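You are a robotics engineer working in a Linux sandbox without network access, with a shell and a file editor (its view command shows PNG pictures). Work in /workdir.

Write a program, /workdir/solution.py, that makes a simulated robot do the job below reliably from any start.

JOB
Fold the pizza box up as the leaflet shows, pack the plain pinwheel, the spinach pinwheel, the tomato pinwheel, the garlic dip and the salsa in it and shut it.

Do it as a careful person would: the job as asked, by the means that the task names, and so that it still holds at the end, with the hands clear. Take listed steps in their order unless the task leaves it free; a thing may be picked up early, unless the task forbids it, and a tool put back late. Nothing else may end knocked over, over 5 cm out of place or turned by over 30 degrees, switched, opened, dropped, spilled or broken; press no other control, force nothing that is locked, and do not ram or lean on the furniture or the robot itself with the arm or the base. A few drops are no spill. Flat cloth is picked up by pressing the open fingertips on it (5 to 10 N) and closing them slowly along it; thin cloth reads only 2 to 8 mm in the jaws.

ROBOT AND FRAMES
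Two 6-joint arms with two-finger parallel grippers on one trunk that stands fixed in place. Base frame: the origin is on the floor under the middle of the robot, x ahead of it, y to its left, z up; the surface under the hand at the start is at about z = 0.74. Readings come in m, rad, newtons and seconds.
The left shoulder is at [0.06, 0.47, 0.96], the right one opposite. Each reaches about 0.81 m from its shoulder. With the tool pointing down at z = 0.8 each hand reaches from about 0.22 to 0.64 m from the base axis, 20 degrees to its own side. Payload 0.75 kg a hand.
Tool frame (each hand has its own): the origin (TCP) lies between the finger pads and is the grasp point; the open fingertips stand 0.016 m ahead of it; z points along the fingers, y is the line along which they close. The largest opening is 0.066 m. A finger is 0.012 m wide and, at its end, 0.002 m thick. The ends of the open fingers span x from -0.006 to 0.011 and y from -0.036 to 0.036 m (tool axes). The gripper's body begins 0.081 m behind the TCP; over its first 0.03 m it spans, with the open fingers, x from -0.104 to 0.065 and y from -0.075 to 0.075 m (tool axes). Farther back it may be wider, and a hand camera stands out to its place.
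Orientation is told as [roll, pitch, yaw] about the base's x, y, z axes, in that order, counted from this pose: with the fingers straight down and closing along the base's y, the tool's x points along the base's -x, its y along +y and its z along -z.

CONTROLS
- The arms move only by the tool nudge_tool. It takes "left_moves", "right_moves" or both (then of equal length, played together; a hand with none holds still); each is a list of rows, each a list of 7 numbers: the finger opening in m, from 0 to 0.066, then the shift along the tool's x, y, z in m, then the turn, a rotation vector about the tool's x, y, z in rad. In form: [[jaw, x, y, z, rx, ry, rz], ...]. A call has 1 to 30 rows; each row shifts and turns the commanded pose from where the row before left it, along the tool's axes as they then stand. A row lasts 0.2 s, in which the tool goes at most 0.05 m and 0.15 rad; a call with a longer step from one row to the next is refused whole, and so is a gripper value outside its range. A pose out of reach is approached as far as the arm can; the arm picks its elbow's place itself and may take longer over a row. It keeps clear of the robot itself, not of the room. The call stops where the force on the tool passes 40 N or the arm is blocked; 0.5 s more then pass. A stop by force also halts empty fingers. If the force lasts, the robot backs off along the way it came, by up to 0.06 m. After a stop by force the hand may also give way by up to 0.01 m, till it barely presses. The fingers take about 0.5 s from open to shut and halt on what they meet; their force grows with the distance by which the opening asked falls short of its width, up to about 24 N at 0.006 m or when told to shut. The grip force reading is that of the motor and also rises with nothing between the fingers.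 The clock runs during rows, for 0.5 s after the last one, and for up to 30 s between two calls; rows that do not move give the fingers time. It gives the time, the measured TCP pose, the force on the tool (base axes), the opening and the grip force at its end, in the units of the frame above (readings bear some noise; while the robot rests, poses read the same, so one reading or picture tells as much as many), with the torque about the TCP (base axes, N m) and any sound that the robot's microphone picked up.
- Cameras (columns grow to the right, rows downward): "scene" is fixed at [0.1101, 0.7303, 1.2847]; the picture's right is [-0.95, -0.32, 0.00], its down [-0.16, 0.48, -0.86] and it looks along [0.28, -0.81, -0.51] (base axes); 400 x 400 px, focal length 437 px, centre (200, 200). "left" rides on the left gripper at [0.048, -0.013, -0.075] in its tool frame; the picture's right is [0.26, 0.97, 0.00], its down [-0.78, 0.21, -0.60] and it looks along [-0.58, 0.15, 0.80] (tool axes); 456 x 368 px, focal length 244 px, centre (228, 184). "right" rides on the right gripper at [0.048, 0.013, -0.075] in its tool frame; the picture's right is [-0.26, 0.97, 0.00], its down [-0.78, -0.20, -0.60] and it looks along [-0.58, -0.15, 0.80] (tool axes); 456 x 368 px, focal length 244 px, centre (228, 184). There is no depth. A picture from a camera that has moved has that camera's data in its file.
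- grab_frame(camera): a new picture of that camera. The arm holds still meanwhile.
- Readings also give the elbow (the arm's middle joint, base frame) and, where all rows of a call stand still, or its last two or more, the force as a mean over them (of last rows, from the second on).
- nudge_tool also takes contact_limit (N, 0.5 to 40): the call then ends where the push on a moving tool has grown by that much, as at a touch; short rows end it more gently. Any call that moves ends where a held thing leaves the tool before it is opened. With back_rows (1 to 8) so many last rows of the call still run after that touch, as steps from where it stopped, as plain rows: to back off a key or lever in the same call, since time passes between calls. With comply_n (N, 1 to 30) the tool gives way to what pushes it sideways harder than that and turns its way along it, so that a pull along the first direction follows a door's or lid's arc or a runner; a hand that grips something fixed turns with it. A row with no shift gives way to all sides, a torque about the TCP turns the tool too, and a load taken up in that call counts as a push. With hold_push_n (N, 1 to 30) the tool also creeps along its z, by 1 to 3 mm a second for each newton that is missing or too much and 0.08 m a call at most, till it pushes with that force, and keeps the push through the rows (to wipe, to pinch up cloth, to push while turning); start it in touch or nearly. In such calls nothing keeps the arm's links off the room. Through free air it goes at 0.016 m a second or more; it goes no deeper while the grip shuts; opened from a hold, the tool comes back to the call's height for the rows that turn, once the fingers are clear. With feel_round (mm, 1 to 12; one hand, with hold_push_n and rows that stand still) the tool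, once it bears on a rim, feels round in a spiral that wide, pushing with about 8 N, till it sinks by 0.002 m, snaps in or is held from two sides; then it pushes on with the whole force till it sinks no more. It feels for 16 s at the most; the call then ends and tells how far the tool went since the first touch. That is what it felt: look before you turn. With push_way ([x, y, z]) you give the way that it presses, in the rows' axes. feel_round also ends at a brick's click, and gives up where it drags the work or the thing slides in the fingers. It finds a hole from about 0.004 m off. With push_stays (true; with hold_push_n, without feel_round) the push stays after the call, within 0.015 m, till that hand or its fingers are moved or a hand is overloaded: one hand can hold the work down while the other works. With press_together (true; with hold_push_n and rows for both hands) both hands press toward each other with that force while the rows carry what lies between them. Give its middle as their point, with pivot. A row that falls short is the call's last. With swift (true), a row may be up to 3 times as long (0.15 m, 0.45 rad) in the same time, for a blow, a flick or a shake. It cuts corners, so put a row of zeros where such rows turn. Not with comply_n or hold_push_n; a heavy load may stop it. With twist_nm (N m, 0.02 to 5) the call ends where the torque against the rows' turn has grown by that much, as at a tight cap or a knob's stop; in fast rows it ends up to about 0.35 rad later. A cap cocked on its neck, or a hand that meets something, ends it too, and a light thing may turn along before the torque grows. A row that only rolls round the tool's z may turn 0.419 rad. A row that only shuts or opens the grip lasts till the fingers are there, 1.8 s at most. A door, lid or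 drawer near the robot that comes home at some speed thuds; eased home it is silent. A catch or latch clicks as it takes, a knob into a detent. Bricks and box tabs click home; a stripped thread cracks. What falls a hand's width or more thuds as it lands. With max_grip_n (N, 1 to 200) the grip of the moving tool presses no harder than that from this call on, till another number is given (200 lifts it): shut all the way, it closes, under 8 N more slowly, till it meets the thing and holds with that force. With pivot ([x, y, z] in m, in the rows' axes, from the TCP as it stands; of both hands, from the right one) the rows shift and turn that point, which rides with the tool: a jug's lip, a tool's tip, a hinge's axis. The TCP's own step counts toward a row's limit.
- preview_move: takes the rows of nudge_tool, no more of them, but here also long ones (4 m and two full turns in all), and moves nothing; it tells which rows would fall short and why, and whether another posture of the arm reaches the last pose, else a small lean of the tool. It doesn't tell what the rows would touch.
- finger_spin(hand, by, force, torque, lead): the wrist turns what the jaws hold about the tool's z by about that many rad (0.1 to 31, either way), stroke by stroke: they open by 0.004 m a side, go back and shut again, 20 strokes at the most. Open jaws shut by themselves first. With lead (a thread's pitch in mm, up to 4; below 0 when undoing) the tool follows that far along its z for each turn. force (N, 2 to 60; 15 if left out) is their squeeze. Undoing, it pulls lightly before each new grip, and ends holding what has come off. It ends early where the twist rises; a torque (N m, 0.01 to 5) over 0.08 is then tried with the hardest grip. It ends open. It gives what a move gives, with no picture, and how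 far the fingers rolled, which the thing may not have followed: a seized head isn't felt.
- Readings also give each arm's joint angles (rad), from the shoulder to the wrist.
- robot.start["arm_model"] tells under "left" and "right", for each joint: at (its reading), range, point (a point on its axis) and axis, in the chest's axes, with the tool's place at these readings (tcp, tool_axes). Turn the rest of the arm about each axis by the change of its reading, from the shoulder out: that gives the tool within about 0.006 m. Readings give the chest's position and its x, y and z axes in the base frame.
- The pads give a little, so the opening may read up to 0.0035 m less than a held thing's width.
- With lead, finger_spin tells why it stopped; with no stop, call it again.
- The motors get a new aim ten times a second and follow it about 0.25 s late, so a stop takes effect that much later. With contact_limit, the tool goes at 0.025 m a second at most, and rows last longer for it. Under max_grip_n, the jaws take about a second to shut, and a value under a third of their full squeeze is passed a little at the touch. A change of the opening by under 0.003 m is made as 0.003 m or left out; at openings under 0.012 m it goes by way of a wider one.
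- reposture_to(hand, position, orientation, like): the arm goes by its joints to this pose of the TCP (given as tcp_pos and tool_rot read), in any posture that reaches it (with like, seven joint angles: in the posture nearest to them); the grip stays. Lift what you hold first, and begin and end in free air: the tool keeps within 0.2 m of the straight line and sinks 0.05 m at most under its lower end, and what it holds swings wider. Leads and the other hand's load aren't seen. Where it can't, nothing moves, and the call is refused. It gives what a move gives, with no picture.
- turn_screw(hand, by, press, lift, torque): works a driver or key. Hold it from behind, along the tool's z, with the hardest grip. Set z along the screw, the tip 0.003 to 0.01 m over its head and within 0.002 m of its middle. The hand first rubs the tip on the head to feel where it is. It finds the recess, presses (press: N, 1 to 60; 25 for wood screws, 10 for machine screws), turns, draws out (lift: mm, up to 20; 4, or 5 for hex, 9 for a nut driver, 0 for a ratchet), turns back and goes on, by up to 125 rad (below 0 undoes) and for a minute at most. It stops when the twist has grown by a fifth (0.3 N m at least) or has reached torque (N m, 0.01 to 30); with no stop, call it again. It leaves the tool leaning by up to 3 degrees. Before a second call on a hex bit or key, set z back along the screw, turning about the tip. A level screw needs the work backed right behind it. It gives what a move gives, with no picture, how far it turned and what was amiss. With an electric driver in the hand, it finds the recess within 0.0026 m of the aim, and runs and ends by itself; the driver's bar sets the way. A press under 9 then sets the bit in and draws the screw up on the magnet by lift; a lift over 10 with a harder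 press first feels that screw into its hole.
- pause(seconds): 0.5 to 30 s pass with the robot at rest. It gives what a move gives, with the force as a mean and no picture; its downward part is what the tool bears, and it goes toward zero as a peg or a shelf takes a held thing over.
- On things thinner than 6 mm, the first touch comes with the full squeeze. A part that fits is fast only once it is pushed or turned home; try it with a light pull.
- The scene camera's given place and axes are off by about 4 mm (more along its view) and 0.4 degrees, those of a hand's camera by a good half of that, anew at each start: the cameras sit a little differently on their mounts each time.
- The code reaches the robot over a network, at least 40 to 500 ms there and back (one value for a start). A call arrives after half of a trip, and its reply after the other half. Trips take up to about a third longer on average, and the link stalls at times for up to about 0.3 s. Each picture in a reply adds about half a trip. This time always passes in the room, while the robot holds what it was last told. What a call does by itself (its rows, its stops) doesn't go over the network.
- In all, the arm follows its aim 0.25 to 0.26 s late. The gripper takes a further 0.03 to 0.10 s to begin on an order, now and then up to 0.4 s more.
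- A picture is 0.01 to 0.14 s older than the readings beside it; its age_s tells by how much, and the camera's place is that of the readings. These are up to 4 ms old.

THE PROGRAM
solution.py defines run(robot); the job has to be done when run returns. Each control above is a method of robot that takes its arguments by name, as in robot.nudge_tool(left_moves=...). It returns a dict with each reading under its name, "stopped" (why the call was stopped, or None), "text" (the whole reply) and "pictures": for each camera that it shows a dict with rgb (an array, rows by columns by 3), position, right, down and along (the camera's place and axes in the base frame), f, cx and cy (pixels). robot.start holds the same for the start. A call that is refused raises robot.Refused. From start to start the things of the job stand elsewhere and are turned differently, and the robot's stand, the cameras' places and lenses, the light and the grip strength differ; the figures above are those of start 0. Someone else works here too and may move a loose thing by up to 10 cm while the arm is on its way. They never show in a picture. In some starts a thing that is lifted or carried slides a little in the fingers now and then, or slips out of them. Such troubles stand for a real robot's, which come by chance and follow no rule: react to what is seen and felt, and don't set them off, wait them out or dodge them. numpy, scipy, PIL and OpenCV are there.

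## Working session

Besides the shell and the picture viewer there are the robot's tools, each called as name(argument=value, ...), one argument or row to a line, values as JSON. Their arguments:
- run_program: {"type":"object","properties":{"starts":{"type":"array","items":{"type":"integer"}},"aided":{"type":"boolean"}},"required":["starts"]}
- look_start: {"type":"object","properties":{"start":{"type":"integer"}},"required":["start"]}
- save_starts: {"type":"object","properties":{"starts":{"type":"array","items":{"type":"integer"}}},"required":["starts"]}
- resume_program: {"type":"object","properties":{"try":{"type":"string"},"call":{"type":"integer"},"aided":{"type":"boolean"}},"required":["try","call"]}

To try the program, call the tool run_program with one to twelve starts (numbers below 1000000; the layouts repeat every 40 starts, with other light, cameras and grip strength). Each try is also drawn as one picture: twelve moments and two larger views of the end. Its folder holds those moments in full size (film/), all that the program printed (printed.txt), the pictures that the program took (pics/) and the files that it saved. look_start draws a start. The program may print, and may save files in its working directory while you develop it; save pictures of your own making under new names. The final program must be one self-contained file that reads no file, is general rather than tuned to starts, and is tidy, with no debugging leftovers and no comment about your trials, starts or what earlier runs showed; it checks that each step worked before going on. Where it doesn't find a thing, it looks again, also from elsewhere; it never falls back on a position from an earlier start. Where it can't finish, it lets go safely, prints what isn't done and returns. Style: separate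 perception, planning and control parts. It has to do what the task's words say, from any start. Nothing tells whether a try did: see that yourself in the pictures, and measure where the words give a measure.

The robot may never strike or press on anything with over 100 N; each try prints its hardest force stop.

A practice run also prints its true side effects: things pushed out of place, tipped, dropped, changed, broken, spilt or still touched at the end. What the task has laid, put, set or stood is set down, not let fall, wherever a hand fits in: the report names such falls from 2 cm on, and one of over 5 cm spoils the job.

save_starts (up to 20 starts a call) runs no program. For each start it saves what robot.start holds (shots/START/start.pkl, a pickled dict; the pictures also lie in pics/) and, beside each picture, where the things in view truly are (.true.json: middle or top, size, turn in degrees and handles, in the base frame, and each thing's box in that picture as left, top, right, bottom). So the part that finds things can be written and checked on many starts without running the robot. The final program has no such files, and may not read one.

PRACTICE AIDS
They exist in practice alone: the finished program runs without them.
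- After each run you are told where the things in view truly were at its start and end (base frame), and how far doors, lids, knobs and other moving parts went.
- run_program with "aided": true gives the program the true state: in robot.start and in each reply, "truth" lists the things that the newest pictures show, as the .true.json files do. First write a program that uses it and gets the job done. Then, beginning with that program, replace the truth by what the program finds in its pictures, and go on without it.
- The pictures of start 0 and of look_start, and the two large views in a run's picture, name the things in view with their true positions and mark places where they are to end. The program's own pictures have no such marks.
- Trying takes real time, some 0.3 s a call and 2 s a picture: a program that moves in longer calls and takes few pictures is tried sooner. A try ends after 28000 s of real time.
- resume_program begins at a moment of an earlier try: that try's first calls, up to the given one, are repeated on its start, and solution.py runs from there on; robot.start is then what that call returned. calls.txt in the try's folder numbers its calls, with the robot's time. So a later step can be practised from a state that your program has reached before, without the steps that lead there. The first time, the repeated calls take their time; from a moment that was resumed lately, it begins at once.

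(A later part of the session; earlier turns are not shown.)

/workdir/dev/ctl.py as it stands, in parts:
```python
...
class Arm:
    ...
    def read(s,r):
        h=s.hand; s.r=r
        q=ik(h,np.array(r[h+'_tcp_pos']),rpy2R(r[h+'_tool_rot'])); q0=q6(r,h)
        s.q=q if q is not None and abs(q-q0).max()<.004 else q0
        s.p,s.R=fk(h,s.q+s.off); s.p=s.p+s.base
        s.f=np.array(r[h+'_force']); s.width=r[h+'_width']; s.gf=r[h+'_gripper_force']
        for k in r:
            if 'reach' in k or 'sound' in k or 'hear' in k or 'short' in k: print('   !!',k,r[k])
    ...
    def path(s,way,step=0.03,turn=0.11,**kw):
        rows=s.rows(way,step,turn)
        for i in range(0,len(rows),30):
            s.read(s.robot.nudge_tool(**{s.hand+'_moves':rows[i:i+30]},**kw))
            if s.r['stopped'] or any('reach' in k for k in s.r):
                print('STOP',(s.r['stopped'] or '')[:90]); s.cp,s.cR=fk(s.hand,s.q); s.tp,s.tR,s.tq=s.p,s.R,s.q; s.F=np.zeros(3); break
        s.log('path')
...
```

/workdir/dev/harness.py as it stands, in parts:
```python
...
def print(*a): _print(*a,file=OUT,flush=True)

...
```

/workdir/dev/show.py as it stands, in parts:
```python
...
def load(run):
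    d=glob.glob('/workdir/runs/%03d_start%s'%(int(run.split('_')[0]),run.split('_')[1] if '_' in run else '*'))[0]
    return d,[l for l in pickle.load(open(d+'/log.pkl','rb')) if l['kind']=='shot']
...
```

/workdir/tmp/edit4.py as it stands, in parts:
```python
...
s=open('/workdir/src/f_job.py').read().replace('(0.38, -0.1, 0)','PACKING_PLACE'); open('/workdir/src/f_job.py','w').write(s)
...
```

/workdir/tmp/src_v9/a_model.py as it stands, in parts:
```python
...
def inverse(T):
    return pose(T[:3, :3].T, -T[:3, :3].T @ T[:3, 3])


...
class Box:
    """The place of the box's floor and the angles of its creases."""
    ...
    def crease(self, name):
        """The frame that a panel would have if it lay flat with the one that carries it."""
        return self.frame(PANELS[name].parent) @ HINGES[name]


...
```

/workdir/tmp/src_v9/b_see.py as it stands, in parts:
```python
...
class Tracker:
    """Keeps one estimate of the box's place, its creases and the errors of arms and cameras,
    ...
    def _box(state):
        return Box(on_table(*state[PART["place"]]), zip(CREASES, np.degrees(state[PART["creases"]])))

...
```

```bash
cd /workdir && cat > dev/wings.py <<'EOF'
import sys,glob,re,pickle,numpy as np
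for run in sys.argv[1:]:
  for d in sorted(glob.glob(f'/workdir/runs/{run}_start*')):
    try: L=pickle.load(open(d+'/log.pkl','rb')); lines=open(d+'/out.txt').read().split('\n')
    except Exception as e: continue
    acts=[l for l in lines if ' == ' in l or 'DONE' in l]; o=[]
    for a,b in zip(acts,acts[1:]):
        m=re.match(r'(\d+) == handling\[\((far|near) wing, (\d+), (-?\d+), (-?\d+), (-?\d+), 84\)',a)
        if not m: continue
        n0=int(m[1]); n1=int(b.split()[0]); key='FWi' if m[2]=='far' else 'NWi'
        mv=[l for l in L if l['kind']=='move' and l['hand']=='right' and n0<l['n']<=n1 and l.get('w',99)<9]
        sh=[l for l in L if l['kind']=='shot' and 'angles' in l and n0<l['n']<=n1]
        name=m[2]+' wing'
        o.append('%s(%s,%s,%s)'%(m[2][0],m[4],m[5],m[6])+(' w'+','.join('%.1f'%l['w'] for l in mv[1:-1])+' g%.0f'%mv[0]['g'] if mv else '')+' %.1f'%sh[-1]['angles'][name])
    sh=[l for l in L if l['kind']=='shot' and 'angles' in l]
    sh=[l for l in sh if l['angles']['lid']<25]
    print(d.split('/')[-1][4:].ljust(8),' | '.join(o),' final %.1f %.1f'%(sh[-1]['angles']['far wing'],sh[-1]['angles']['near wing']))
EOF
python3 dev/wings.py 068 069
```

```text
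start11  f(0,1,0) 84.5 | n(0,1,0) 83.7  final 84.5 83.7
start12  f(0,1,0) 85.2 | n(0,1,0) 84.2  final 85.1 84.2
start14  f(0,1,0) 84.3 | n(0,1,0) 83.1  final 84.3 83.1
start43  f(0,1,0) 84.2 | n(0,1,0) 71.2 | n(0,1,0) 83.9  final 84.2 83.9
start44  f(0,1,0) 83.5 | n(0,1,0) 84.9  final 83.5 84.9
start46  f(0,1,0) 84.2 | n(0,1,0) 84.8  final 84.2 84.8
start48  f(0,1,0) 84.0 | n(0,1,0) 84.2  final 84.0 87.9
start50  f(0,1,0) 84.0 | n(0,1,0) 83.2  final 84.0 83.2
start53  f(0,1,0) 84.5 | n(0,1,0) 84.2  final 84.5 84.2
start58  f(0,1,0) 85.4 | n(0,1,0) 84.1  final 85.3 84.1
start59  f(0,1,0) 84.3 | n(0,1,0) 84.6  final 84.2 84.6
start17  f(0,1,0) 83.8 | n(0,1,0) 79.9  final 83.8 79.9
start57  f(0,1,0) 84.8 | n(0,1,0) 81.6  final 84.8 81.5
start80  f(0,1,0) 84.2 | n(0,1,0) 76.2 | n(0,1,0) 84.2  final 84.2 84.1
start81  f(0,1,0) 82.9 | n(0,1,0) 83.0  final 82.8 83.0
start82  f(0,1,0) 83.6 | n(0,1,0) 84.7  final 83.5 84.7
start85  f(0,1,0) 84.4 | n(0,1,0) 83.5  final 84.4 83.4
start87  f(0,1,0) 84.1 | n(0,1,0) 83.6 | f(0,1,0) 83.6  final 81.2 73.2
start89  f(0,1,0) 83.2 | n(0,1,0) 83.2  final 83.1 83.1
start93  f(0,1,0) 83.1 | n(0,1,0) 85.0  final 83.1 85.0
start95  f(0,1,0) 83.0 | n(0,1,0) 80.4  final 83.6 78.3
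start96  f(0,1,0) 84.7 | n(0,1,0) 83.0  final 84.6 83.0
start98  f(0,1,0) 83.6 | n(0,1,0) 85.4  final 83.6 85.4
```

```bash
cd /workdir && sed -n 1,60p dev/lib.py; cat > dev/wings2.py <<'EOF'
import sys,glob,re,pickle,numpy as np
sys.path.insert(0,'/workdir/dev')
from lib import *
np.set_printoptions(precision=1,suppress=True,linewidth=170)
for run in sys.argv[1:]:
  for d in sorted(glob.glob(f'/workdir/runs/{run}_start*')):
    try: L=pickle.load(open(d+'/log.pkl','rb')); lines=open(d+'/out.txt').read().split('\n')
    except Exception as e: continue
    acts=[l for l in lines if ' == ' in l or 'DONE' in l]; o=[]
    for a,b in zip(acts,acts[1:]):
        m=re.match(r'(\d+) == handling\[\((far|near) wing, (\d+), (-?\d+), (-?\d+), (-?\d+), 84\)',a)
        if not m: continue
        n0=int(m[1]); n1=int(b.split()[0]); name=m[2]+' wing'
        sh=[l for l in L if l['kind']=='shot' and 'angles' in l and n0<l['n']<=n1]
        pre=[l for l in sh if l['angles'][name]<sh[0]['angles'][name]+1][-1] if sh[-1]['angles'][name]>sh[0]['angles'][name]+1 else sh[0]
        E=Tracker._box(None,pre['fit']) if True else None
        T=Box(pre['floor'],pre['angles'])
        dd=inverse(T.crease(name))@E.crease(name)
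        mv=[l for l in L if l['kind']=='move' and l['hand']=='right' and pre['n']<l['n']<=n1][:4]
        print(d.split('/')[-1][4:].ljust(8),m[2][0],'%.0f->%.1f'%(pre['angles'][name],sh[-1]['angles'][name]),'crease err(out,along,up)',dd[:3,3]*1e3,'slope %.0f'%(T.angles['back wall']+T.angles['lid']),' lag',*[np.round(l['err']).astype(int) for l in mv[:3]])
EOF
python3 dev/wings2.py 068 069 2>&1 | tail -52
```

```text
import glob,pickle,time,json,sys
exec(''.join(open(f).read() for f in sorted(glob.glob('/workdir/src/*.py'))))
from PIL import Image, ImageDraw
np.set_printoptions(precision=1,suppress=True,linewidth=170)
SHORT={n:''.join(w[0] for w in n.split()).upper() for n in CREASES}; SHORT.update({'far wing':'FWi','near wing':'NWi','flap':'FL'})
def overlay(tr,sight,rgb,state=None,tag=''):
    state=tr.state if state is None else state
    cam=tr._view(state,sight.hand,sight.q,sight.heading)[1]; o=outline_of(tr._box(state),cam); im=rgb.copy(); P=sight.picture
    im[P.misfit(o.drawn)]=(255,0,255)
    e=~P.open&grown(P.open,1); im[e]=(0,120,255)
    g=P.card_edges(o.pixels,o.normals,3)
    for p,x in zip(o.pixels,g): cv2.circle(im,tuple(int(round(v*8)) for v in p),8,(255,0,0) if not abs(x)<2 else (0,255,0),-1,shift=3)
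    im=Image.fromarray(im); ImageDraw.Draw(im).text((2,2),tag,fill=(255,255,0)); return im
def montage(ims,cols=3,sc=1,out='/workdir/tmp/m.png'):
    w,h=int(456*sc),int(368*sc); W=Image.new('RGB',(w*cols,h*((len(ims)+cols-1)//cols)))
    for k,im in enumerate(ims): W.paste(im.resize((w,h),Image.LANCZOS),((k%cols)*w,(k//cols)*h))
    W.save(out)
def startof(s): return pickle.load(open(f'/workdir/shots/{s}/start.pkl','rb'))
def why(room,action,box,top=6):
    out=[]
    for hold in (action.holds or [None])[:2]:
      H=hold and hold(box)
      for o in ([hold] if hold else [])+list(action.options):
        plan=o(box); q=None; m={}
        def put(k,v,tag):
            if v<m.get(k,(99,))[0]: m[k]=(v,tag)
        for pn,part in plan.parts.items():
            for k,step in enumerate(part):
                tag='%s%d'%(pn[0],k); q=room.tracker.joints_for(plan.hand,step.pose,q)
                if q is None: put('FAR',-999,tag); break
                T,_,J=arm_chain(plan.hand,q); P,R=arm_balls(T,J,step.jaw or plan.start.jaw); n=2*len(FINGER_POINTS)
                put('reach',(0.602-np.linalg.norm(J[4]-J[0]))/MM,tag); put('robot',ROBOT.gap(P,R),tag)
                j=np.minimum(q-JOINT_RANGE[0],JOINT_RANGE[1]-q).argmin(); put('q%d'%j,(joint_margin(q)-.04)*200,tag); put('straight',(q[4]-.22)*200,tag)
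                for name,th in room.things.items():
                    if th: put(name,Solids(th).gap(P,R),tag)
                if H and o is not hold and room.tracker.joints_for(H.hand,H.contact) is not None: put('other',Solids(room._arm_blocks(H.hand,room.tracker.joints_for(H.hand,H.contact),H.start.jaw,25)).gap(P,R),tag)
                g=Solids([table_block(2)]).gap(P[n:],R[n:]); g<0 and put('table',g,tag)
                if step.box: g=Solids(box_blocks(step.box,2)).gap(P[n:],R[n:]); g<0 and put('box',g,tag)
            if q is None: break
        args=[tuple(a) if isinstance(a,Grasp) else a for a in o.args if not isinstance(a,(partial,np.ndarray))]
        out.append((min([v for v,_ in m.values()]+[99])+(1e4 if o is hold else 0),('HOLD ' if o is hold else '')+str(args)+' '+' '.join('%s=%.0f@%s'%(k,*v) for k,v in m.items() if v[0]<14)))
      for _,l in sorted(out,key=lambda t:-t[0])[:top]: print('   ',l)
      break
def unplain(o):
    if isinstance(o,tuple) and len(o)==3 and isinstance(o[0],str) and o[0]=='Box': return Box(*o[1:])
    if isinstance(o,dict): return {k:unplain(v) for k,v in o.items()}
    return o
def state_of(run,cp,n=None):
    d=glob.glob('/workdir/runs/%03d_start%s'%(int(run.split('_')[0]),run.split('_')[1]))[0]
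    st=unplain(pickle.load(open(f'{d}/cp_{cp}.pkl','rb'))); tr=Tracker.__new__(Tracker); tr.__dict__.update(st['tracker']); tr.free_views={}
    if n:
        l=[l for l in pickle.load(open(d+'/log.pkl','rb')) if 'x' in l and l['n']>=n][0]; tr.state,tr.covariance=l['x'].copy(),l['P'].copy(); tr.rival=l['rival']
    class A: pass
    arms={}
    for h,a in st['arms'].items(): arms[h]=A(); arms[h].__dict__.update(a)
    room=Room(tr,arms); room.things=st['things']; return tr,room,st
def place(T): return '[%.0f %.0f %.0f]'%(*T[:2,3]*1e3,np.degrees(np.arctan2(T[1,0],T[0,0])))
Traceback (most recent call last):
  File "/workdir/dev/wings2.py", line 16, in <module>
    E=Tracker._box(None,pre['fit']) if True else None
      ~~~~~~~~~~~~^^^^^^^^^^^^^^^^^
TypeError: Tracker._box() takes 1 positional argument but 2 were given
```

```bash
cd /workdir && sed -i 's/Tracker._box(None,pre\[.fit.\]) if True else None/Tracker._box(pre["fit"])/' dev/wings2.py && python3 dev/wings2.py 068 069 2>&1 | tail -52
```

```text
start11  f 64->84.5 crease err(out,along,up) [4.  4.5 2.6] slope 24  lag [-2 -5 -1] [-2 -5  0] [-2 -5 -1]
start11  n 62->83.7 crease err(out,along,up) [-3.5 -4.1  2.7] slope 22  lag [-3 -6 -1] [-1 -5 -1] [ 0 -5 -1]
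start12  f 63->85.2 crease err(out,along,up) [-4.8 -1.6  0.9] slope 24  lag [0 2 1] [0 2 1] [-5  1 -2]
start12  n 61->84.2 crease err(out,along,up) [ 5.3  1.7 -0.5] slope 23  lag [-2  0  0] [0 0 1] [1 1 0]
start14  f 64->84.3 crease err(out,along,up) [-0.9 -0.8  1.4] slope 24  lag [ 1 -3 -2] [ 0 -3 -2] [-1 -2 -2]
start14  n 62->83.1 crease err(out,along,up) [ 0.1  4.1 -3.4] slope 24  lag [-3 -1 -2] [-2 -1 -1] [-3 -3 -1]
start43  f 62->84.2 crease err(out,along,up) [9.2 3.6 2.4] slope 24  lag [2 1 2] [1 1 3] [-1  1 -1]
start43  n 61->71.2 crease err(out,along,up) [-7.  -2.1  1.8] slope 15  lag [ 0 -1  0] [ 0 -1  0] [-1  0  3]
start43  n 71->83.9 crease err(out,along,up) [-7.6  0.7  0.2] slope 19  lag [0 0 0] [0 0 0] [ 1 -1  1]
start44  f 63->83.5 crease err(out,along,up) [-1.6  2.8  1.1] slope 24  lag [ 2  2 -2] [ 0  1 -2] [-1  1 -2]
start44  n 62->84.9 crease err(out,along,up) [ 5.4 -2.4  1.9] slope 22  lag [-1  0  1] [1 1 2] [ 2  0 -1]
start46  f 62->84.2 crease err(out,along,up) [-7.6  1.1  2.1] slope 24  lag [ 2 -1  1] [ 0 -1  1] [-1 -2 -3]
start46  n 62->84.8 crease err(out,along,up) [ 8.9  0.9 -0.1] slope 24  lag [ 1 -3 -4] [ 1 -3 -3] [ 4 -1 -1]
start48  f 63->84.0 crease err(out,along,up) [-1.4 -1.   0.9] slope 26  lag [ 2 -1  0] [ 1 -1  0] [ 0 -1 -1]
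start48  n 62->84.2 crease err(out,along,up) [ 1.6  3.3 -1. ] slope 26  lag [-1 -1  0] [-1 -1  0] [ 2 -1  0]
start50  f 62->84.0 crease err(out,along,up) [6.3 1.3 1.9] slope 24  lag [ 2  1 -3] [ 0  0 -3] [-1  2 -4]
start50  n 61->83.2 crease err(out,along,up) [-4.6 -1.7 -2.1] slope 20  lag [ 0  0 -3] [ 1 -1 -2] [ 1 -2 -4]
start53  f 63->84.5 crease err(out,along,up) [2.3 3.6 2.8] slope 24  lag [ 1 -1  0] [ 1 -1  1] [-3 -2 -2]
start53  n 62->84.2 crease err(out,along,up) [-2.   1.4  1.3] slope 24  lag [-2 -2  0] [ 0 -2  0] [ 1 -2  0]
start58  f 63->85.4 crease err(out,along,up) [-2.3  2.   2.7] slope 26  lag [-1  0  0] [-1  0  1] [-4  0 -3]
start58  n 62->84.1 crease err(out,along,up) [ 3. -2.  2.] slope 22  lag [-3 -2 -1] [-1 -2 -1] [ 0 -1  0]
start59  f 62->84.3 crease err(out,along,up) [ 0.7 -3.8 -0.7] slope 24  lag [ 0 -2  2] [ 0 -2  2] [-1 -3 -1]
start59  n 63->84.6 crease err(out,along,up) [ 0.6  2.4 -0. ] slope 23  lag [ 0 -2 -1] [ 1 -2 -1] [ 2 -1 -1]
start17  f 63->83.8 crease err(out,along,up) [-3.4 -2.8  0.7] slope 24  lag [ 2  1 -1] [ 0  1 -1] [-2  1 -2]
start17  n 62->79.9 crease err(out,along,up) [ 6.  -0.6  2.1] slope 24  lag [-3 -1 -1] [-1 -1  0] [1 0 0]
start57  f 62->84.8 crease err(out,along,up) [-3.4 -3.8 -0.7] slope 19  lag [0 1 3] [-1  1  3] [-3  1 -2]
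start57  n 62->81.6 crease err(out,along,up) [5.1 3.  1.4] slope 11  lag [-1 -3  1] [-1 -3  1] [ 2 -1  0]
start80  f 1->84.2 crease err(out,along,up) [5.7 6.5 4. ] slope 24  lag [-1  2  0] [ 0  3 -1] [0 3 0]
start80  n 62->76.2 crease err(out,along,up) [-5.  -3.3  2.1] slope 23  lag [ 1 -2 -1] [ 2 -1 -1] [ 1 -1  0]
start80  n 76->84.2 crease err(out,along,up) [-4.6 -2.3  2.3] slope 19  lag [ 0 -2  0] [ 1 -2  0] [ 2 -2  0]
start81  f 62->82.9 crease err(out,along,up) [ 4.8  0.3 -2.7] slope 23  lag [ 3 -3 -1] [ 1 -3 -2] [ 0 -7 -3]
start81  n 62->83.0 crease err(out,along,up) [-2.8  1.5 -0.8] slope 22  lag [-3 -4 -3] [ 0 -3 -2] [ 0 -4 -3]
start82  f 62->83.6 crease err(out,along,up) [ 2.1  1.  -0.1] slope 24  lag [ 3  1 -3] [ 0  1 -3] [ 0 -1 -3]
start82  n 62->84.7 crease err(out,along,up) [ 1.3 -0.2  1.2] slope 24  lag [-1 -1 -1] [ 0 -1 -1] [ 2  1 -1]
start85  f 62->84.4 crease err(out,along,up) [4.4 0.6 1.4] slope 24  lag [-1  2  2] [-2  2  2] [-3  2  0]
start85  n 62->83.5 crease err(out,along,up) [-2.3  0.4  0.4] slope 23  lag [-3 -2 -1] [-1 -1  0] [-1 -1  1]
start87  f 64->84.1 crease err(out,along,up) [ 5.3 -2.5  0.5] slope 24  lag [ 1  1 -1] [ 0  1 -1] [ 0  1 -3]
start87  n 62->83.6 crease err(out,along,up) [-5.1  2.5 -0.4] slope 24  lag [-2 -2 -3] [ 0 -2 -2] [ 0 -2 -2]
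start87  f 84->83.6 crease err(out,along,up) [ 2.4  0.7 -0.1] slope 23  lag [-2  1 -3] [-1 -2 -3] [ 0 -2 -2]
start89  f 64->83.2 crease err(out,along,up) [3.4 0.7 1.2] slope 24  lag [ 2 -1 -2] [ 0 -1 -2] [-1 -3 -3]
start89  n 63->83.2 crease err(out,along,up) [-3.2  1.2 -2.6] slope 23  lag [-1 -3 -4] [ 0 -3 -3] [ 0 -2 -3]
start93  f 62->83.1 crease err(out,along,up) [ 2.7  4.3 -0. ] slope 24  lag [ 2 -1  0] [ 0 -1  0] [ 2 -2 -1]
start93  n 62->85.0 crease err(out,along,up) [-2.1  1.   1.4] slope 20  lag [ 0 -2 -1] [ 0 -2 -1] [ 3 -1 -1]
start95  f 62->83.0 crease err(out,along,up) [2.7 0.8 2.1] slope 24  lag [ 2 -3 -1] [ 0 -3 -1] [ 2 -3 -2]
start95  n 62->80.4 crease err(out,along,up) [ 0.3 -1.7  2.9] slope 23  lag [ 2 -2  1] [ 2 -3  1] [ 4 -2  0]
start96  f 62->84.7 crease err(out,along,up) [ 1.2 -7.1 -0.2] slope 24  lag [ 2 -1  0] [ 1 -2  0] [-2 -2 -2]
start96  n 61->83.0 crease err(out,along,up) [-0.4  2.9  1.2] slope 18  lag [-1 -2  0] [-1 -2  0] [ 3 -2  0]
start98  f 64->83.6 crease err(out,along,up) [-2.   2.2  2.3] slope 25  lag [ 1 -1  0] [ 0 -1  0] [ 0 -2 -2]
start98  n 62->85.4 crease err(out,along,up) [3.7 0.4 1.6] slope 23  lag [-2 -3  0] [ 0 -3  0] [ 2 -1  0]
```

```bash
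cd /workdir && cut -c1-170 runs/070_start81/out.txt | tail -22; grep -n "def expect" -A32 src/b_see.py; grep -n "def lock" -A14 src/b_see.py
```

```text
629 == lid_push[True, 0, 0] flap_tuck[0, 36] spare 14 t=1576 [376 -109 1.1d] FW=89 WT=93 IW=86 BW=39 L=8 FL=82 FS=90 FFE=90 FBE=86 FWi=83 NS=90 NFE=90 NBE=85 NWi=83
651 cmd19 BW90.5 L16.7 FWi82.8 NWi83.0 FSnan NSnan FLnan [376 -111 0.9d]  e [-1.5  2.9  3. ] f [-0.9 -2.2 -3.4] fl [-1.1  3.8  1.9]
653 cmd20 BW90.5 L22.7 FWi82.8 NWi83.0 FSnan NSnan FLnan [376 -111 0.9d]  e [-2.1  2.5  2.8] f [-1.9 -3.8 -1.2] fl [-2.4  3.9  1.8]
655 cmd23 BW90.5 L23.1 FWi82.8 NWi83.0 FSnan NSnan FLnan [376 -110 0.6d]  e [-1.4  2.   3.5] f [ 0.3 -1.9 -4.7] fl [-1.4  3.5  0.7]
657 cmd26 BW90.5 L24.7 FWi82.8 NWi83.0 FSnan NSnan FLnan [376 -110 0.6d]  e [-1.4  1.2  3.6] f [-2.3 -3.7 -1.8] fl [-1.7  3.7  2. ]
659 cmd29 BW90.5 L28.7 FWi82.8 NWi83.0 FSnan NSnan FLnan [376 -110 0.6d]  e [-1.3  1.9  2.5] f [-4.8 -5.8  2.7] fl [-1.6  2.6  1.5]
662 cmd32 BW90.5 L31.8 FWi82.8 NWi83.0 FSnan NSnan FLnan [376 -110 0.6d]  e [-1.7  2.1  1.6] f [-5.  -5.8  2.9] fl [-1.2  3.1  0.7]
664 cmd34 BW90.5 L35.0 FWi82.8 NWi83.0 FSnan NSnan FLnan [376 -110 0.6d]  e [-1.3  2.4  1.2] f [-4.8 -5.6  2.3] fl [-1.1  3.3  1.7]
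666 cmd37 BW90.5 L37.2 FWi82.8 NWi83.0 FSnan NSnan FLnan [376 -110 0.6d]  e [-1.4  1.4  0.6] f [-3.7 -5.5  1.9] fl [-2.4  3.   0.5]
668 cmd40 BW90.5 L40.5 FWi82.8 NWi83.0 FSnan NSnan FLnan [376 -110 0.6d]  e [-1.9  1.5  0. ] f [-2.7 -5.3  2.4] fl [-0.8  2.4  0.4]
670 cmd43 BW90.5 L40.8 FWi82.7 NWi82.9 FSnan NSnan FLnan [376 -110 0.6d]  e [-1.3 -0.1  0.9] f [-4.5 -8.3  2.8] fl [-1.   3.4  0.6]
673 cmd46 BW90.6 L40.9 FWi82.5 NWi82.8 FSnan NSnan FLnan [377 -109 0.6d]  e [-0.5 -1.7  2.3] f [ -5.4 -10.2   6.4] fl [-1.6  4.2  0.6]
675 cmd49 BW90.6 L41.0 FWi82.2 NWi82.5 FSnan NSnan FLnan [378 -106 0.9d]  e [ 1.2 -2.1  3.8] f [ -6.5 -11.5   9.4] fl [-0.5  3.7  1.1]
677 cmd52 BW90.7 L41.0 FWi81.7 NWi82.1 FSnan NSnan FLnan [379 -106 0.6d]  e [ 2.2 -3.6  5.3] f [ -6.4 -12.8  13.6] fl [-0.9  5.3  1.1]
679 cmd55 BW90.8 L41.0 FWi81.2 NWi81.6 FSnan NSnan FLnan [380 -105 0.8d]  e [ 3.5 -5.   7.2] f [ -7.4 -15.1  18.3] fl [-0.2  5.2  1.8]
681 cmd58 BW91.0 L40.8 FWi80.8 NWi81.2 FSnan NSnan FLnan [382 -102 0.6d]  e [ 5.3 -5.   9.4] f [ -9.3 -16.8  20.3] fl [-0.4  5.9  2.3]
684 cmd60 BW91.2 L40.6 FWi80.4 NWi80.7 FSnan NSnan FLnan [383 -101 0.9d]  e [ 7.  -6.  11.6] f [-10.1 -18.3  22.6] fl [-1.   7.1  2.2]
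688 held BW91.3 L40.5 FWi79.9 NWi80.2 FS89.6 NS89.6 FL82.4 [384 -101 0.9d]  e [ 7.3 -5.6 11.6] f [ -8. -18.  22.] fl [-0.9  7.7  1.2]
TROUBLE Enough()
476:    def expect(self, box=None, slip=0.0, creases=(), or_else=()):
477-        """Takes over a foreseen box, which may be off by `slip` millimetres and by some degrees in `creases`.
478-        If the action has failed, some creases will rather have about the angles `or_else`."""
479-        box, self.rival = box or self.box, {**self.rival, **dict(or_else)}
480-        self.state[PART["place"]] = *box.floor[:2, 3], np.arctan2(box.floor[1, 0], box.floor[0, 0])
481-        self.state[PART["creases"]] = np.radians([box.angles[name] for name in CREASES])
482-        self.covariance += self._slack(slip, 1.8, creases)
483-
484-    def lock(self, angles):
485-        """Takes some creases as fixed for good."""
486-        self.locked, self.rival, chosen = angles, {}, np.radians(self.bends(angles))
487-        others = np.eye(len(self.state)) - chosen.T @ chosen
488-        self.state = others @ self.state + chosen.T @ np.radians(list(angles.values()))
489-        self.covariance = others @ self.covariance @ others + chosen.T @ chosen * np.radians(0.6) ** 2
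490-
491-    def _slack(self, slip, bent, creases=()):
492-        """A covariance for the box's place, for some creases, and for all other creases that are bent."""
493-        angles, spread = self.box.angles, np.zeros(len(self.state))
494-        spread[PART["place"]] = slip * MM, slip * MM, slip * MM / 0.2
495-        spread[PART["creases"]] = np.radians([dict(creases).get(name, bent * (abs(angles[name]) > 8)) * (name not in self.locked)
496-                                              for name in CREASES])
497-        return np.diag(spread ** 2)
498-
499-    # ---- what a picture says
500-
501-    def sight(self, hand, q, heading, width, rgb, loaded=False):
502-        if hand not in self.white:
503-            self.white[hand] = white_balance(rgb)
504-        camera = self.camera(hand, q, heading)
505-        table = np.array([(0.1, -0.9, TABLE), (0.9, -0.9, TABLE), (0.9, 0.7, TABLE), (0.1, 0.7, TABLE)])
506-        plain = (camera.draw([table]) > 0) & ~grown(camera.draw(self.lookalikes), 6)
507-        return Sight(hand, q, heading, width, Picture(rgb, self.white[hand], self.hidden(hand, width, loaded), plain))
508-
484:    def lock(self, angles):
485-        """Takes some creases as fixed for good."""
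486-        self.locked, self.rival, chosen = angles, {}, np.radians(self.bends(angles))
487-        others = np.eye(len(self.state)) - chosen.T @ chosen
488-        self.state = others @ self.state + chosen.T @ np.radians(list(angles.values()))
489-        self.covariance = others @ self.covariance @ others + chosen.T @ chosen * np.radians(0.6) ** 2
490-
491-    def _slack(self, slip, bent, creases=()):
492-        """A covariance for the box's place, for some creases, and for all other creases that are bent."""
493-        angles, spread = self.box.angles, np.zeros(len(self.state))
494-        spread[PART["place"]] = slip * MM, slip * MM, slip * MM / 0.2
495-        spread[PART["creases"]] = np.radians([dict(creases).get(name, bent * (abs(angles[name]) > 8)) * (name not in self.locked)
496-                                              for name in CREASES])
497-        return np.diag(spread ** 2)
498-
```

```bash
cd /workdir && sed -n 375,475p src/b_see.py; sed -n 508,624p src/b_see.py
```

```text
        return (state[PART[hand, "joints"]] + state[PART[hand, "flex"]] * load + state[PART[hand, "play"]] * side,
                load, side)

    def hand_pose(self, hand, q):
        errors = self._joint_errors(self.state, hand, q, 0)[0]
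        return self._base(self.state, hand) @ arm_chain(hand, q + errors)[0]

    def joints_for(self, hand, T, like=None):
        """The joint readings at which the hand truly has this pose; None if it is too far."""
        offsets = self.state[PART[hand, "joints"]]
        true = arm_joints(hand, inverse(self._base(self.state, hand)) @ T, None if like is None else like + offsets)
        if true is None:
            return None
        return true - self._joint_errors(self.state, hand, true - offsets, 0)[0]

    @staticmethod
    def _base(state, hand):
        shoulder = pose(position=SHOULDER[hand])
        return shoulder @ small_pose(state[PART[hand, "base"]]) @ inverse(shoulder)

    def _view(self, state, hand, q, heading=0):
        """The hand's pose, its camera, and how each unknown of the arm moves that camera."""
        errors, load, side = self._joint_errors(state, hand, q, heading)
        T, axes, points = arm_chain(hand, q + errors)
        T = self._base(state, hand) @ T @ small_pose(state[PART["wobble"]])
        place = T @ self.mount[hand] @ small_pose(state[PART[hand, "mount"]])
        moves = np.zeros((len(state), 6))
        joints = np.c_[np.cross(points, axes), axes]
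        for part, twists in (("joints", joints), ("flex", joints * load[:, None]), ("play", joints * side[:, None]),
                             ("base", six_twists(pose(position=SHOULDER[hand]))), ("mount", six_twists(place))):
            moves[PART[hand, part]] = twists
        moves[PART["wobble"]] = six_twists(T)
        return T, Camera(place, self.lens[hand]), moves

    def arm(self, hand, q):
        """The hand's pose and the joints' places, quickly and to a few millimetres."""
        T, _, points = arm_chain(hand, q + self.state[PART[hand, "joints"]])
        base = self.state[PART[hand, "base"]][:3]
        T[:3, 3] += base
        return T, points + base

    def camera(self, hand, q, heading=0):
        return self._view(self.state, hand, q, heading)[1]

    def hidden(self, hand, width, loaded=False):
        """The part of a hand camera's picture that its own fingers cover, and what they carry."""
        camera = Camera(self.mount[hand] @ small_pose(self.state[PART[hand, "mount"]]), self.lens[hand])
        mask = np.zeros(camera.shape, np.uint8)
        load = [(HELD + 32 * np.r_[ROUND, np.roll(ROUND, 1, 1), np.roll(ROUND, 2, 1)]) * MM] if loaded else []
        for hull in finger_hulls(width) + load:
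            cv2.fillConvexPoly(mask, cv2.convexHull(np.rint(camera.pixels(hull)).astype(np.int32)), 1)
        return grown(mask, 5 + int(2500 * np.sqrt(np.diag(self.covariance)[PART[hand, "mount"]][:3].max())))

    @staticmethod
    def bends(creases):
        """How each unknown changes some creases, in degrees."""
        return np.degrees(np.eye(len(FIRST_SPREAD))[PART["creases"]][[CREASES.index(name) for name in creases]])

    def misses(self, hand, T, panel):
        """How each unknown makes a hand in this pose miss its place on a panel, in millimetres."""
        q = self.joints_for(hand, T)
        if q is None:
            return np.zeros((0, len(self.state)))
        moves, carried = self._view(self.state, hand, q)[2], self._box_moves(self.box)
        moves[PART[hand, "mount"]] = moves[PART["wobble"]] = 0
        carried[PART["creases"]] *= CARRIES[list(PANELS).index(panel), :, None]
        moves -= carried
        return (moves[:, :3] + np.cross(moves[:, 3:], T[:3, 3])).T / MM

    def doubt(self, measures, hand=None, view=None):
        """The standard deviation of some measures, as a root mean square. With `hand` and `view`,
        what will be left of it after a picture taken with those joint angles."""
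        covariance = self._with_fresh_wobble()
        if view is not None:
            box, (_, camera, moves) = self.box, self._view(self.state, hand, view)
            outline = outline_of(box, camera)
            slopes, weights = self._slopes(box, camera, moves, outline)
            weights *= 0.5 * (sample(self._free_view(hand), outline.pixels) > 0.5)
            covariance = np.linalg.inv(np.linalg.inv(covariance) + slopes.T @ (slopes * weights[:, None]))
        return np.sqrt(np.trace(measures @ covariance @ measures.T) / max(len(measures), 1))

    def contrast(self, hand, view):
        """How many pixels of a picture taken with those joint angles would tell the estimate from its rival."""
        camera = self.camera(hand, view)
        one, other = (outline_of(box, camera).drawn for box in (self.box, self.box.bent(self.rival)))
        return self._free_view(hand)[grown(one ^ other, -2)].sum()

    def _free_view(self, hand):
        if hand not in self.free_views:
            self.free_views[hand] = (~self.hidden(hand, OPEN)).astype(np.float32)
        return self.free_views[hand]

    def _with_fresh_wobble(self):
        """The covariance for a new picture, whose own small error of pose has nothing to do with the last one's."""
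        wobble, covariance = PART["wobble"], self.covariance.copy()
        self.state[wobble], covariance[wobble], covariance[:, wobble] = 0, 0, 0
        covariance[wobble, wobble] = np.diag(FIRST_SPREAD[wobble] ** 2)
        return covariance

    # ---- what the robot's own doing says


    @staticmethod
    def _box_moves(box):
        """How each unknown of the box moves what hangs on it."""
        moves, hinges = np.zeros((len(FIRST_SPREAD), 6)), np.array(list(box.frames().values())[1:])
        moves[PART["place"]] = np.r_[X, 0, 0, 0], np.r_[Y, 0, 0, 0], twist(Z, box.floor[:3, 3])
        moves[PART["creases"]] = np.c_[np.cross(hinges[:, :3, 1], hinges[:, :3, 3]), -hinges[:, :3, 1]]
        return moves

    def _slopes(self, box, camera, moves, outline):
        """How each unknown moves each point of the outline across it, in pixels, and the points' weights."""
        gradients = camera.gradients(outline.points, outline.normals)
        slopes = np.c_[gradients, np.cross(outline.points, gradients)] @ (self._box_moves(box) - moves).T
        slopes[:, PART["creases"]] *= CARRIES[outline.panels]
        noise = 0.5 ** 2 + (np.linalg.norm(gradients, axis=1) * 0.5 * MM) ** 2
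        return slopes, np.minimum(outline.lengths / 25, 1) / noise

    def _finger_terms(self, sight, T, camera, moves, reach):
        points, ways, inward = finger_edges(sight.width)
        pixels = camera.pixels(apply(T, points))
        normals = (camera.pixels(apply(T, points + ways)) - pixels)[:, ::-1] * [1, -1]
        normals /= np.linalg.norm(normals, axis=1, keepdims=True)
        normals *= -np.sign(((camera.pixels(apply(T, points + inward)) - pixels) * normals).sum(1, keepdims=True))
        gradients = camera.gradients(apply(T, points), normals)
        slopes, mount = np.zeros((len(points), len(moves))), PART[sight.hand, "mount"]
        slopes[:, mount] = -np.c_[gradients, np.cross(apply(T, points), gradients)] @ moves[mount].T
        return slopes, np.full(len(points), 0.3), sight.picture.finger_edges(pixels, normals, min(reach, 14))

    def _fit(self, sight, seed, mean, prior, reaches):
        state, picture = seed.copy(), sight.picture
        for reach in reaches:
            T, camera, moves = self._view(state, sight.hand, sight.q, sight.heading)
            box = self._box(state)
            outline = outline_of(box, camera)
            rim = picture.card_edges(outline.pixels, outline.normals, reach)
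            terms = [(*self._slopes(box, camera, moves, outline), rim)]
            if sight.width > 60:
                terms.append(self._finger_terms(sight, T, camera, moves, reach))
            slopes, weights, gaps = map(np.concatenate, zip(*terms))
            weights = np.where(np.isnan(gaps), 0, weights / (1 + (np.nan_to_num(gaps) / (0.4 * reach)) ** 2) ** 2)
            weights /= max(1, reach / 4) ** 2
            information = prior + slopes.T @ (slopes * weights[:, None])
            state += np.linalg.solve(information, slopes.T @ (weights * np.nan_to_num(gaps)) - prior @ (state - mean))
        clear = sample(grown(picture.open, -4).astype(np.float32), outline.pixels) > 0.5
        matched = outline.lengths[np.abs(np.nan_to_num(rim, nan=9)) < 2].sum()
        misfit = picture.misfit(outline.drawn) & (camera.draw(self._coloured(box, camera)) == 0)
        stray = (misfit & grown(outline.drawn, 14)).sum() / max(outline.lengths[clear].sum(), 50)
        surprise = (state - mean) @ prior @ (state - mean)
        return Fit(state, information, misfit.sum() - 2 * matched + 15 * surprise, matched, stray, surprise)

    def _coloured(self, box, camera):
        """Where the box need not look like card: its slots, the print on its lid, and what may be packed in it."""
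        lid = box.frame("lid")
        return (faces(box.floor, (-76, 86, -2), (76, 102, 2))
                + (faces(lid, (15, -80, 0), (180, 80, 0)) if apply(inverse(lid), camera.place[:3, 3])[2] < 0 else [])
                + (faces(box.floor, (-85, -85, 0), (85, 85, 22)) if self.locked else []))

    def _places(self, sight, within):
        """Likely places of the whole box, up to `within` metres from where it was."""
        frames = self.box.placed(np.eye(4)).frames()
        card = np.concatenate([apply(frames[name], (RIMS[name][0][::4] + 0.3 * PANELS[name].outline.mean(0)) / 1.3)
                               for name in PANELS])
        filled = np.concatenate([apply(frames[name], k * RIMS[name][0] + (1 - k) * PANELS[name].outline.mean(0))
                                 for name in PANELS for k in (0.2, 0.4, 0.6, 0.8, 1)])
        ground = np.mgrid[-0.2:0.2:0.012, -0.44:0.26:0.012, 0:1].reshape(3, -1).T
        gap = np.linalg.norm(ground[:, None, :2] - filled[:, :2], axis=2).min(1)
        x, y, yaw = self.state[PART["place"]]
        offsets = np.arange(-within, within + 1e-6, 0.012)
        evidence = sight.picture.card.astype(np.float32) - sight.picture.pale
        places = likely_places([(self.camera(sight.hand, sight.q), evidence)], card, ground[(gap > 0.014) & (gap < 0.03)],
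                               x + offsets, y + offsets, yaw + np.radians(np.arange(-48, 49, 4)))
        return [place for _, place in places]

    def _best_fit(self, sight, mean, covariance, places):
        prior, coarse = np.linalg.inv(covariance), (40, 26, 16, 10, 7, 5, 4, 3)

        def better(best, seed, reaches):
            return min(best, self._fit(sight, seed, mean, prior, reaches), key=lambda fit: fit.cost)

        best = self._fit(sight, mean, mean, prior, coarse)
        for place in places:
            best = better(best, np.r_[place, mean[3:]], coarse)
        for index in range(PART["creases"].start, PART["creases"].stop):
            spread = np.sqrt(covariance[index, index])
            for sigmas in (-2, -1, 1, 2) if spread > np.radians(4) else ():
                seed = best.state.copy()
                seed[index] = mean[index] + sigmas * spread
                best = better(best, seed, coarse[3:])
        return better(best, best.state, coarse[5:])

    def correct(self, sight, search=0.0):
        """Fits the estimate to a picture, and tells whether the box is seen to be as fitted.
        With `search`, the box may lie that many metres from where it was."""
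        covariance = self._with_fresh_wobble()
        covariance[PART["place"], PART["place"]] += np.diag([search, search, 0.5 * bool(search)]) ** 2
        places = self._places(sight, search) if search else []
        means = [(self.state, covariance)]
        if self.rival:
            chosen = np.radians(self.bends(self.rival))
            change = np.radians(list(self.rival.values())) - chosen @ self.state
            means.append((self.state + chosen.T @ change,
                          covariance + chosen.T * np.clip(0.35 * np.abs(change), 0.2, 0.35) ** 2 @ chosen))
        for slack in (0, self._slack(8, 7)):
            best, *others = sorted((self._best_fit(sight, mean, spread + slack, places) for mean, spread in means),
                                   key=lambda fit: fit.cost)
            self.last = best
            if best.stray < 1.5 and best.surprise < 45:
                break
        else:
            return DIFFERS
        if best.matched < 120:
            return UNCLEAR
        undecided = [self._box(other.state).angles for other in others
                     if other.cost < best.cost + 250 and np.abs(other.state - best.state).max() > 0.15]
        self.state, self.covariance = best.state, np.linalg.inv(best.information)
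        self.rival = {name: angles[name] for angles in undecided for name in self.rival}
        return FITS
```

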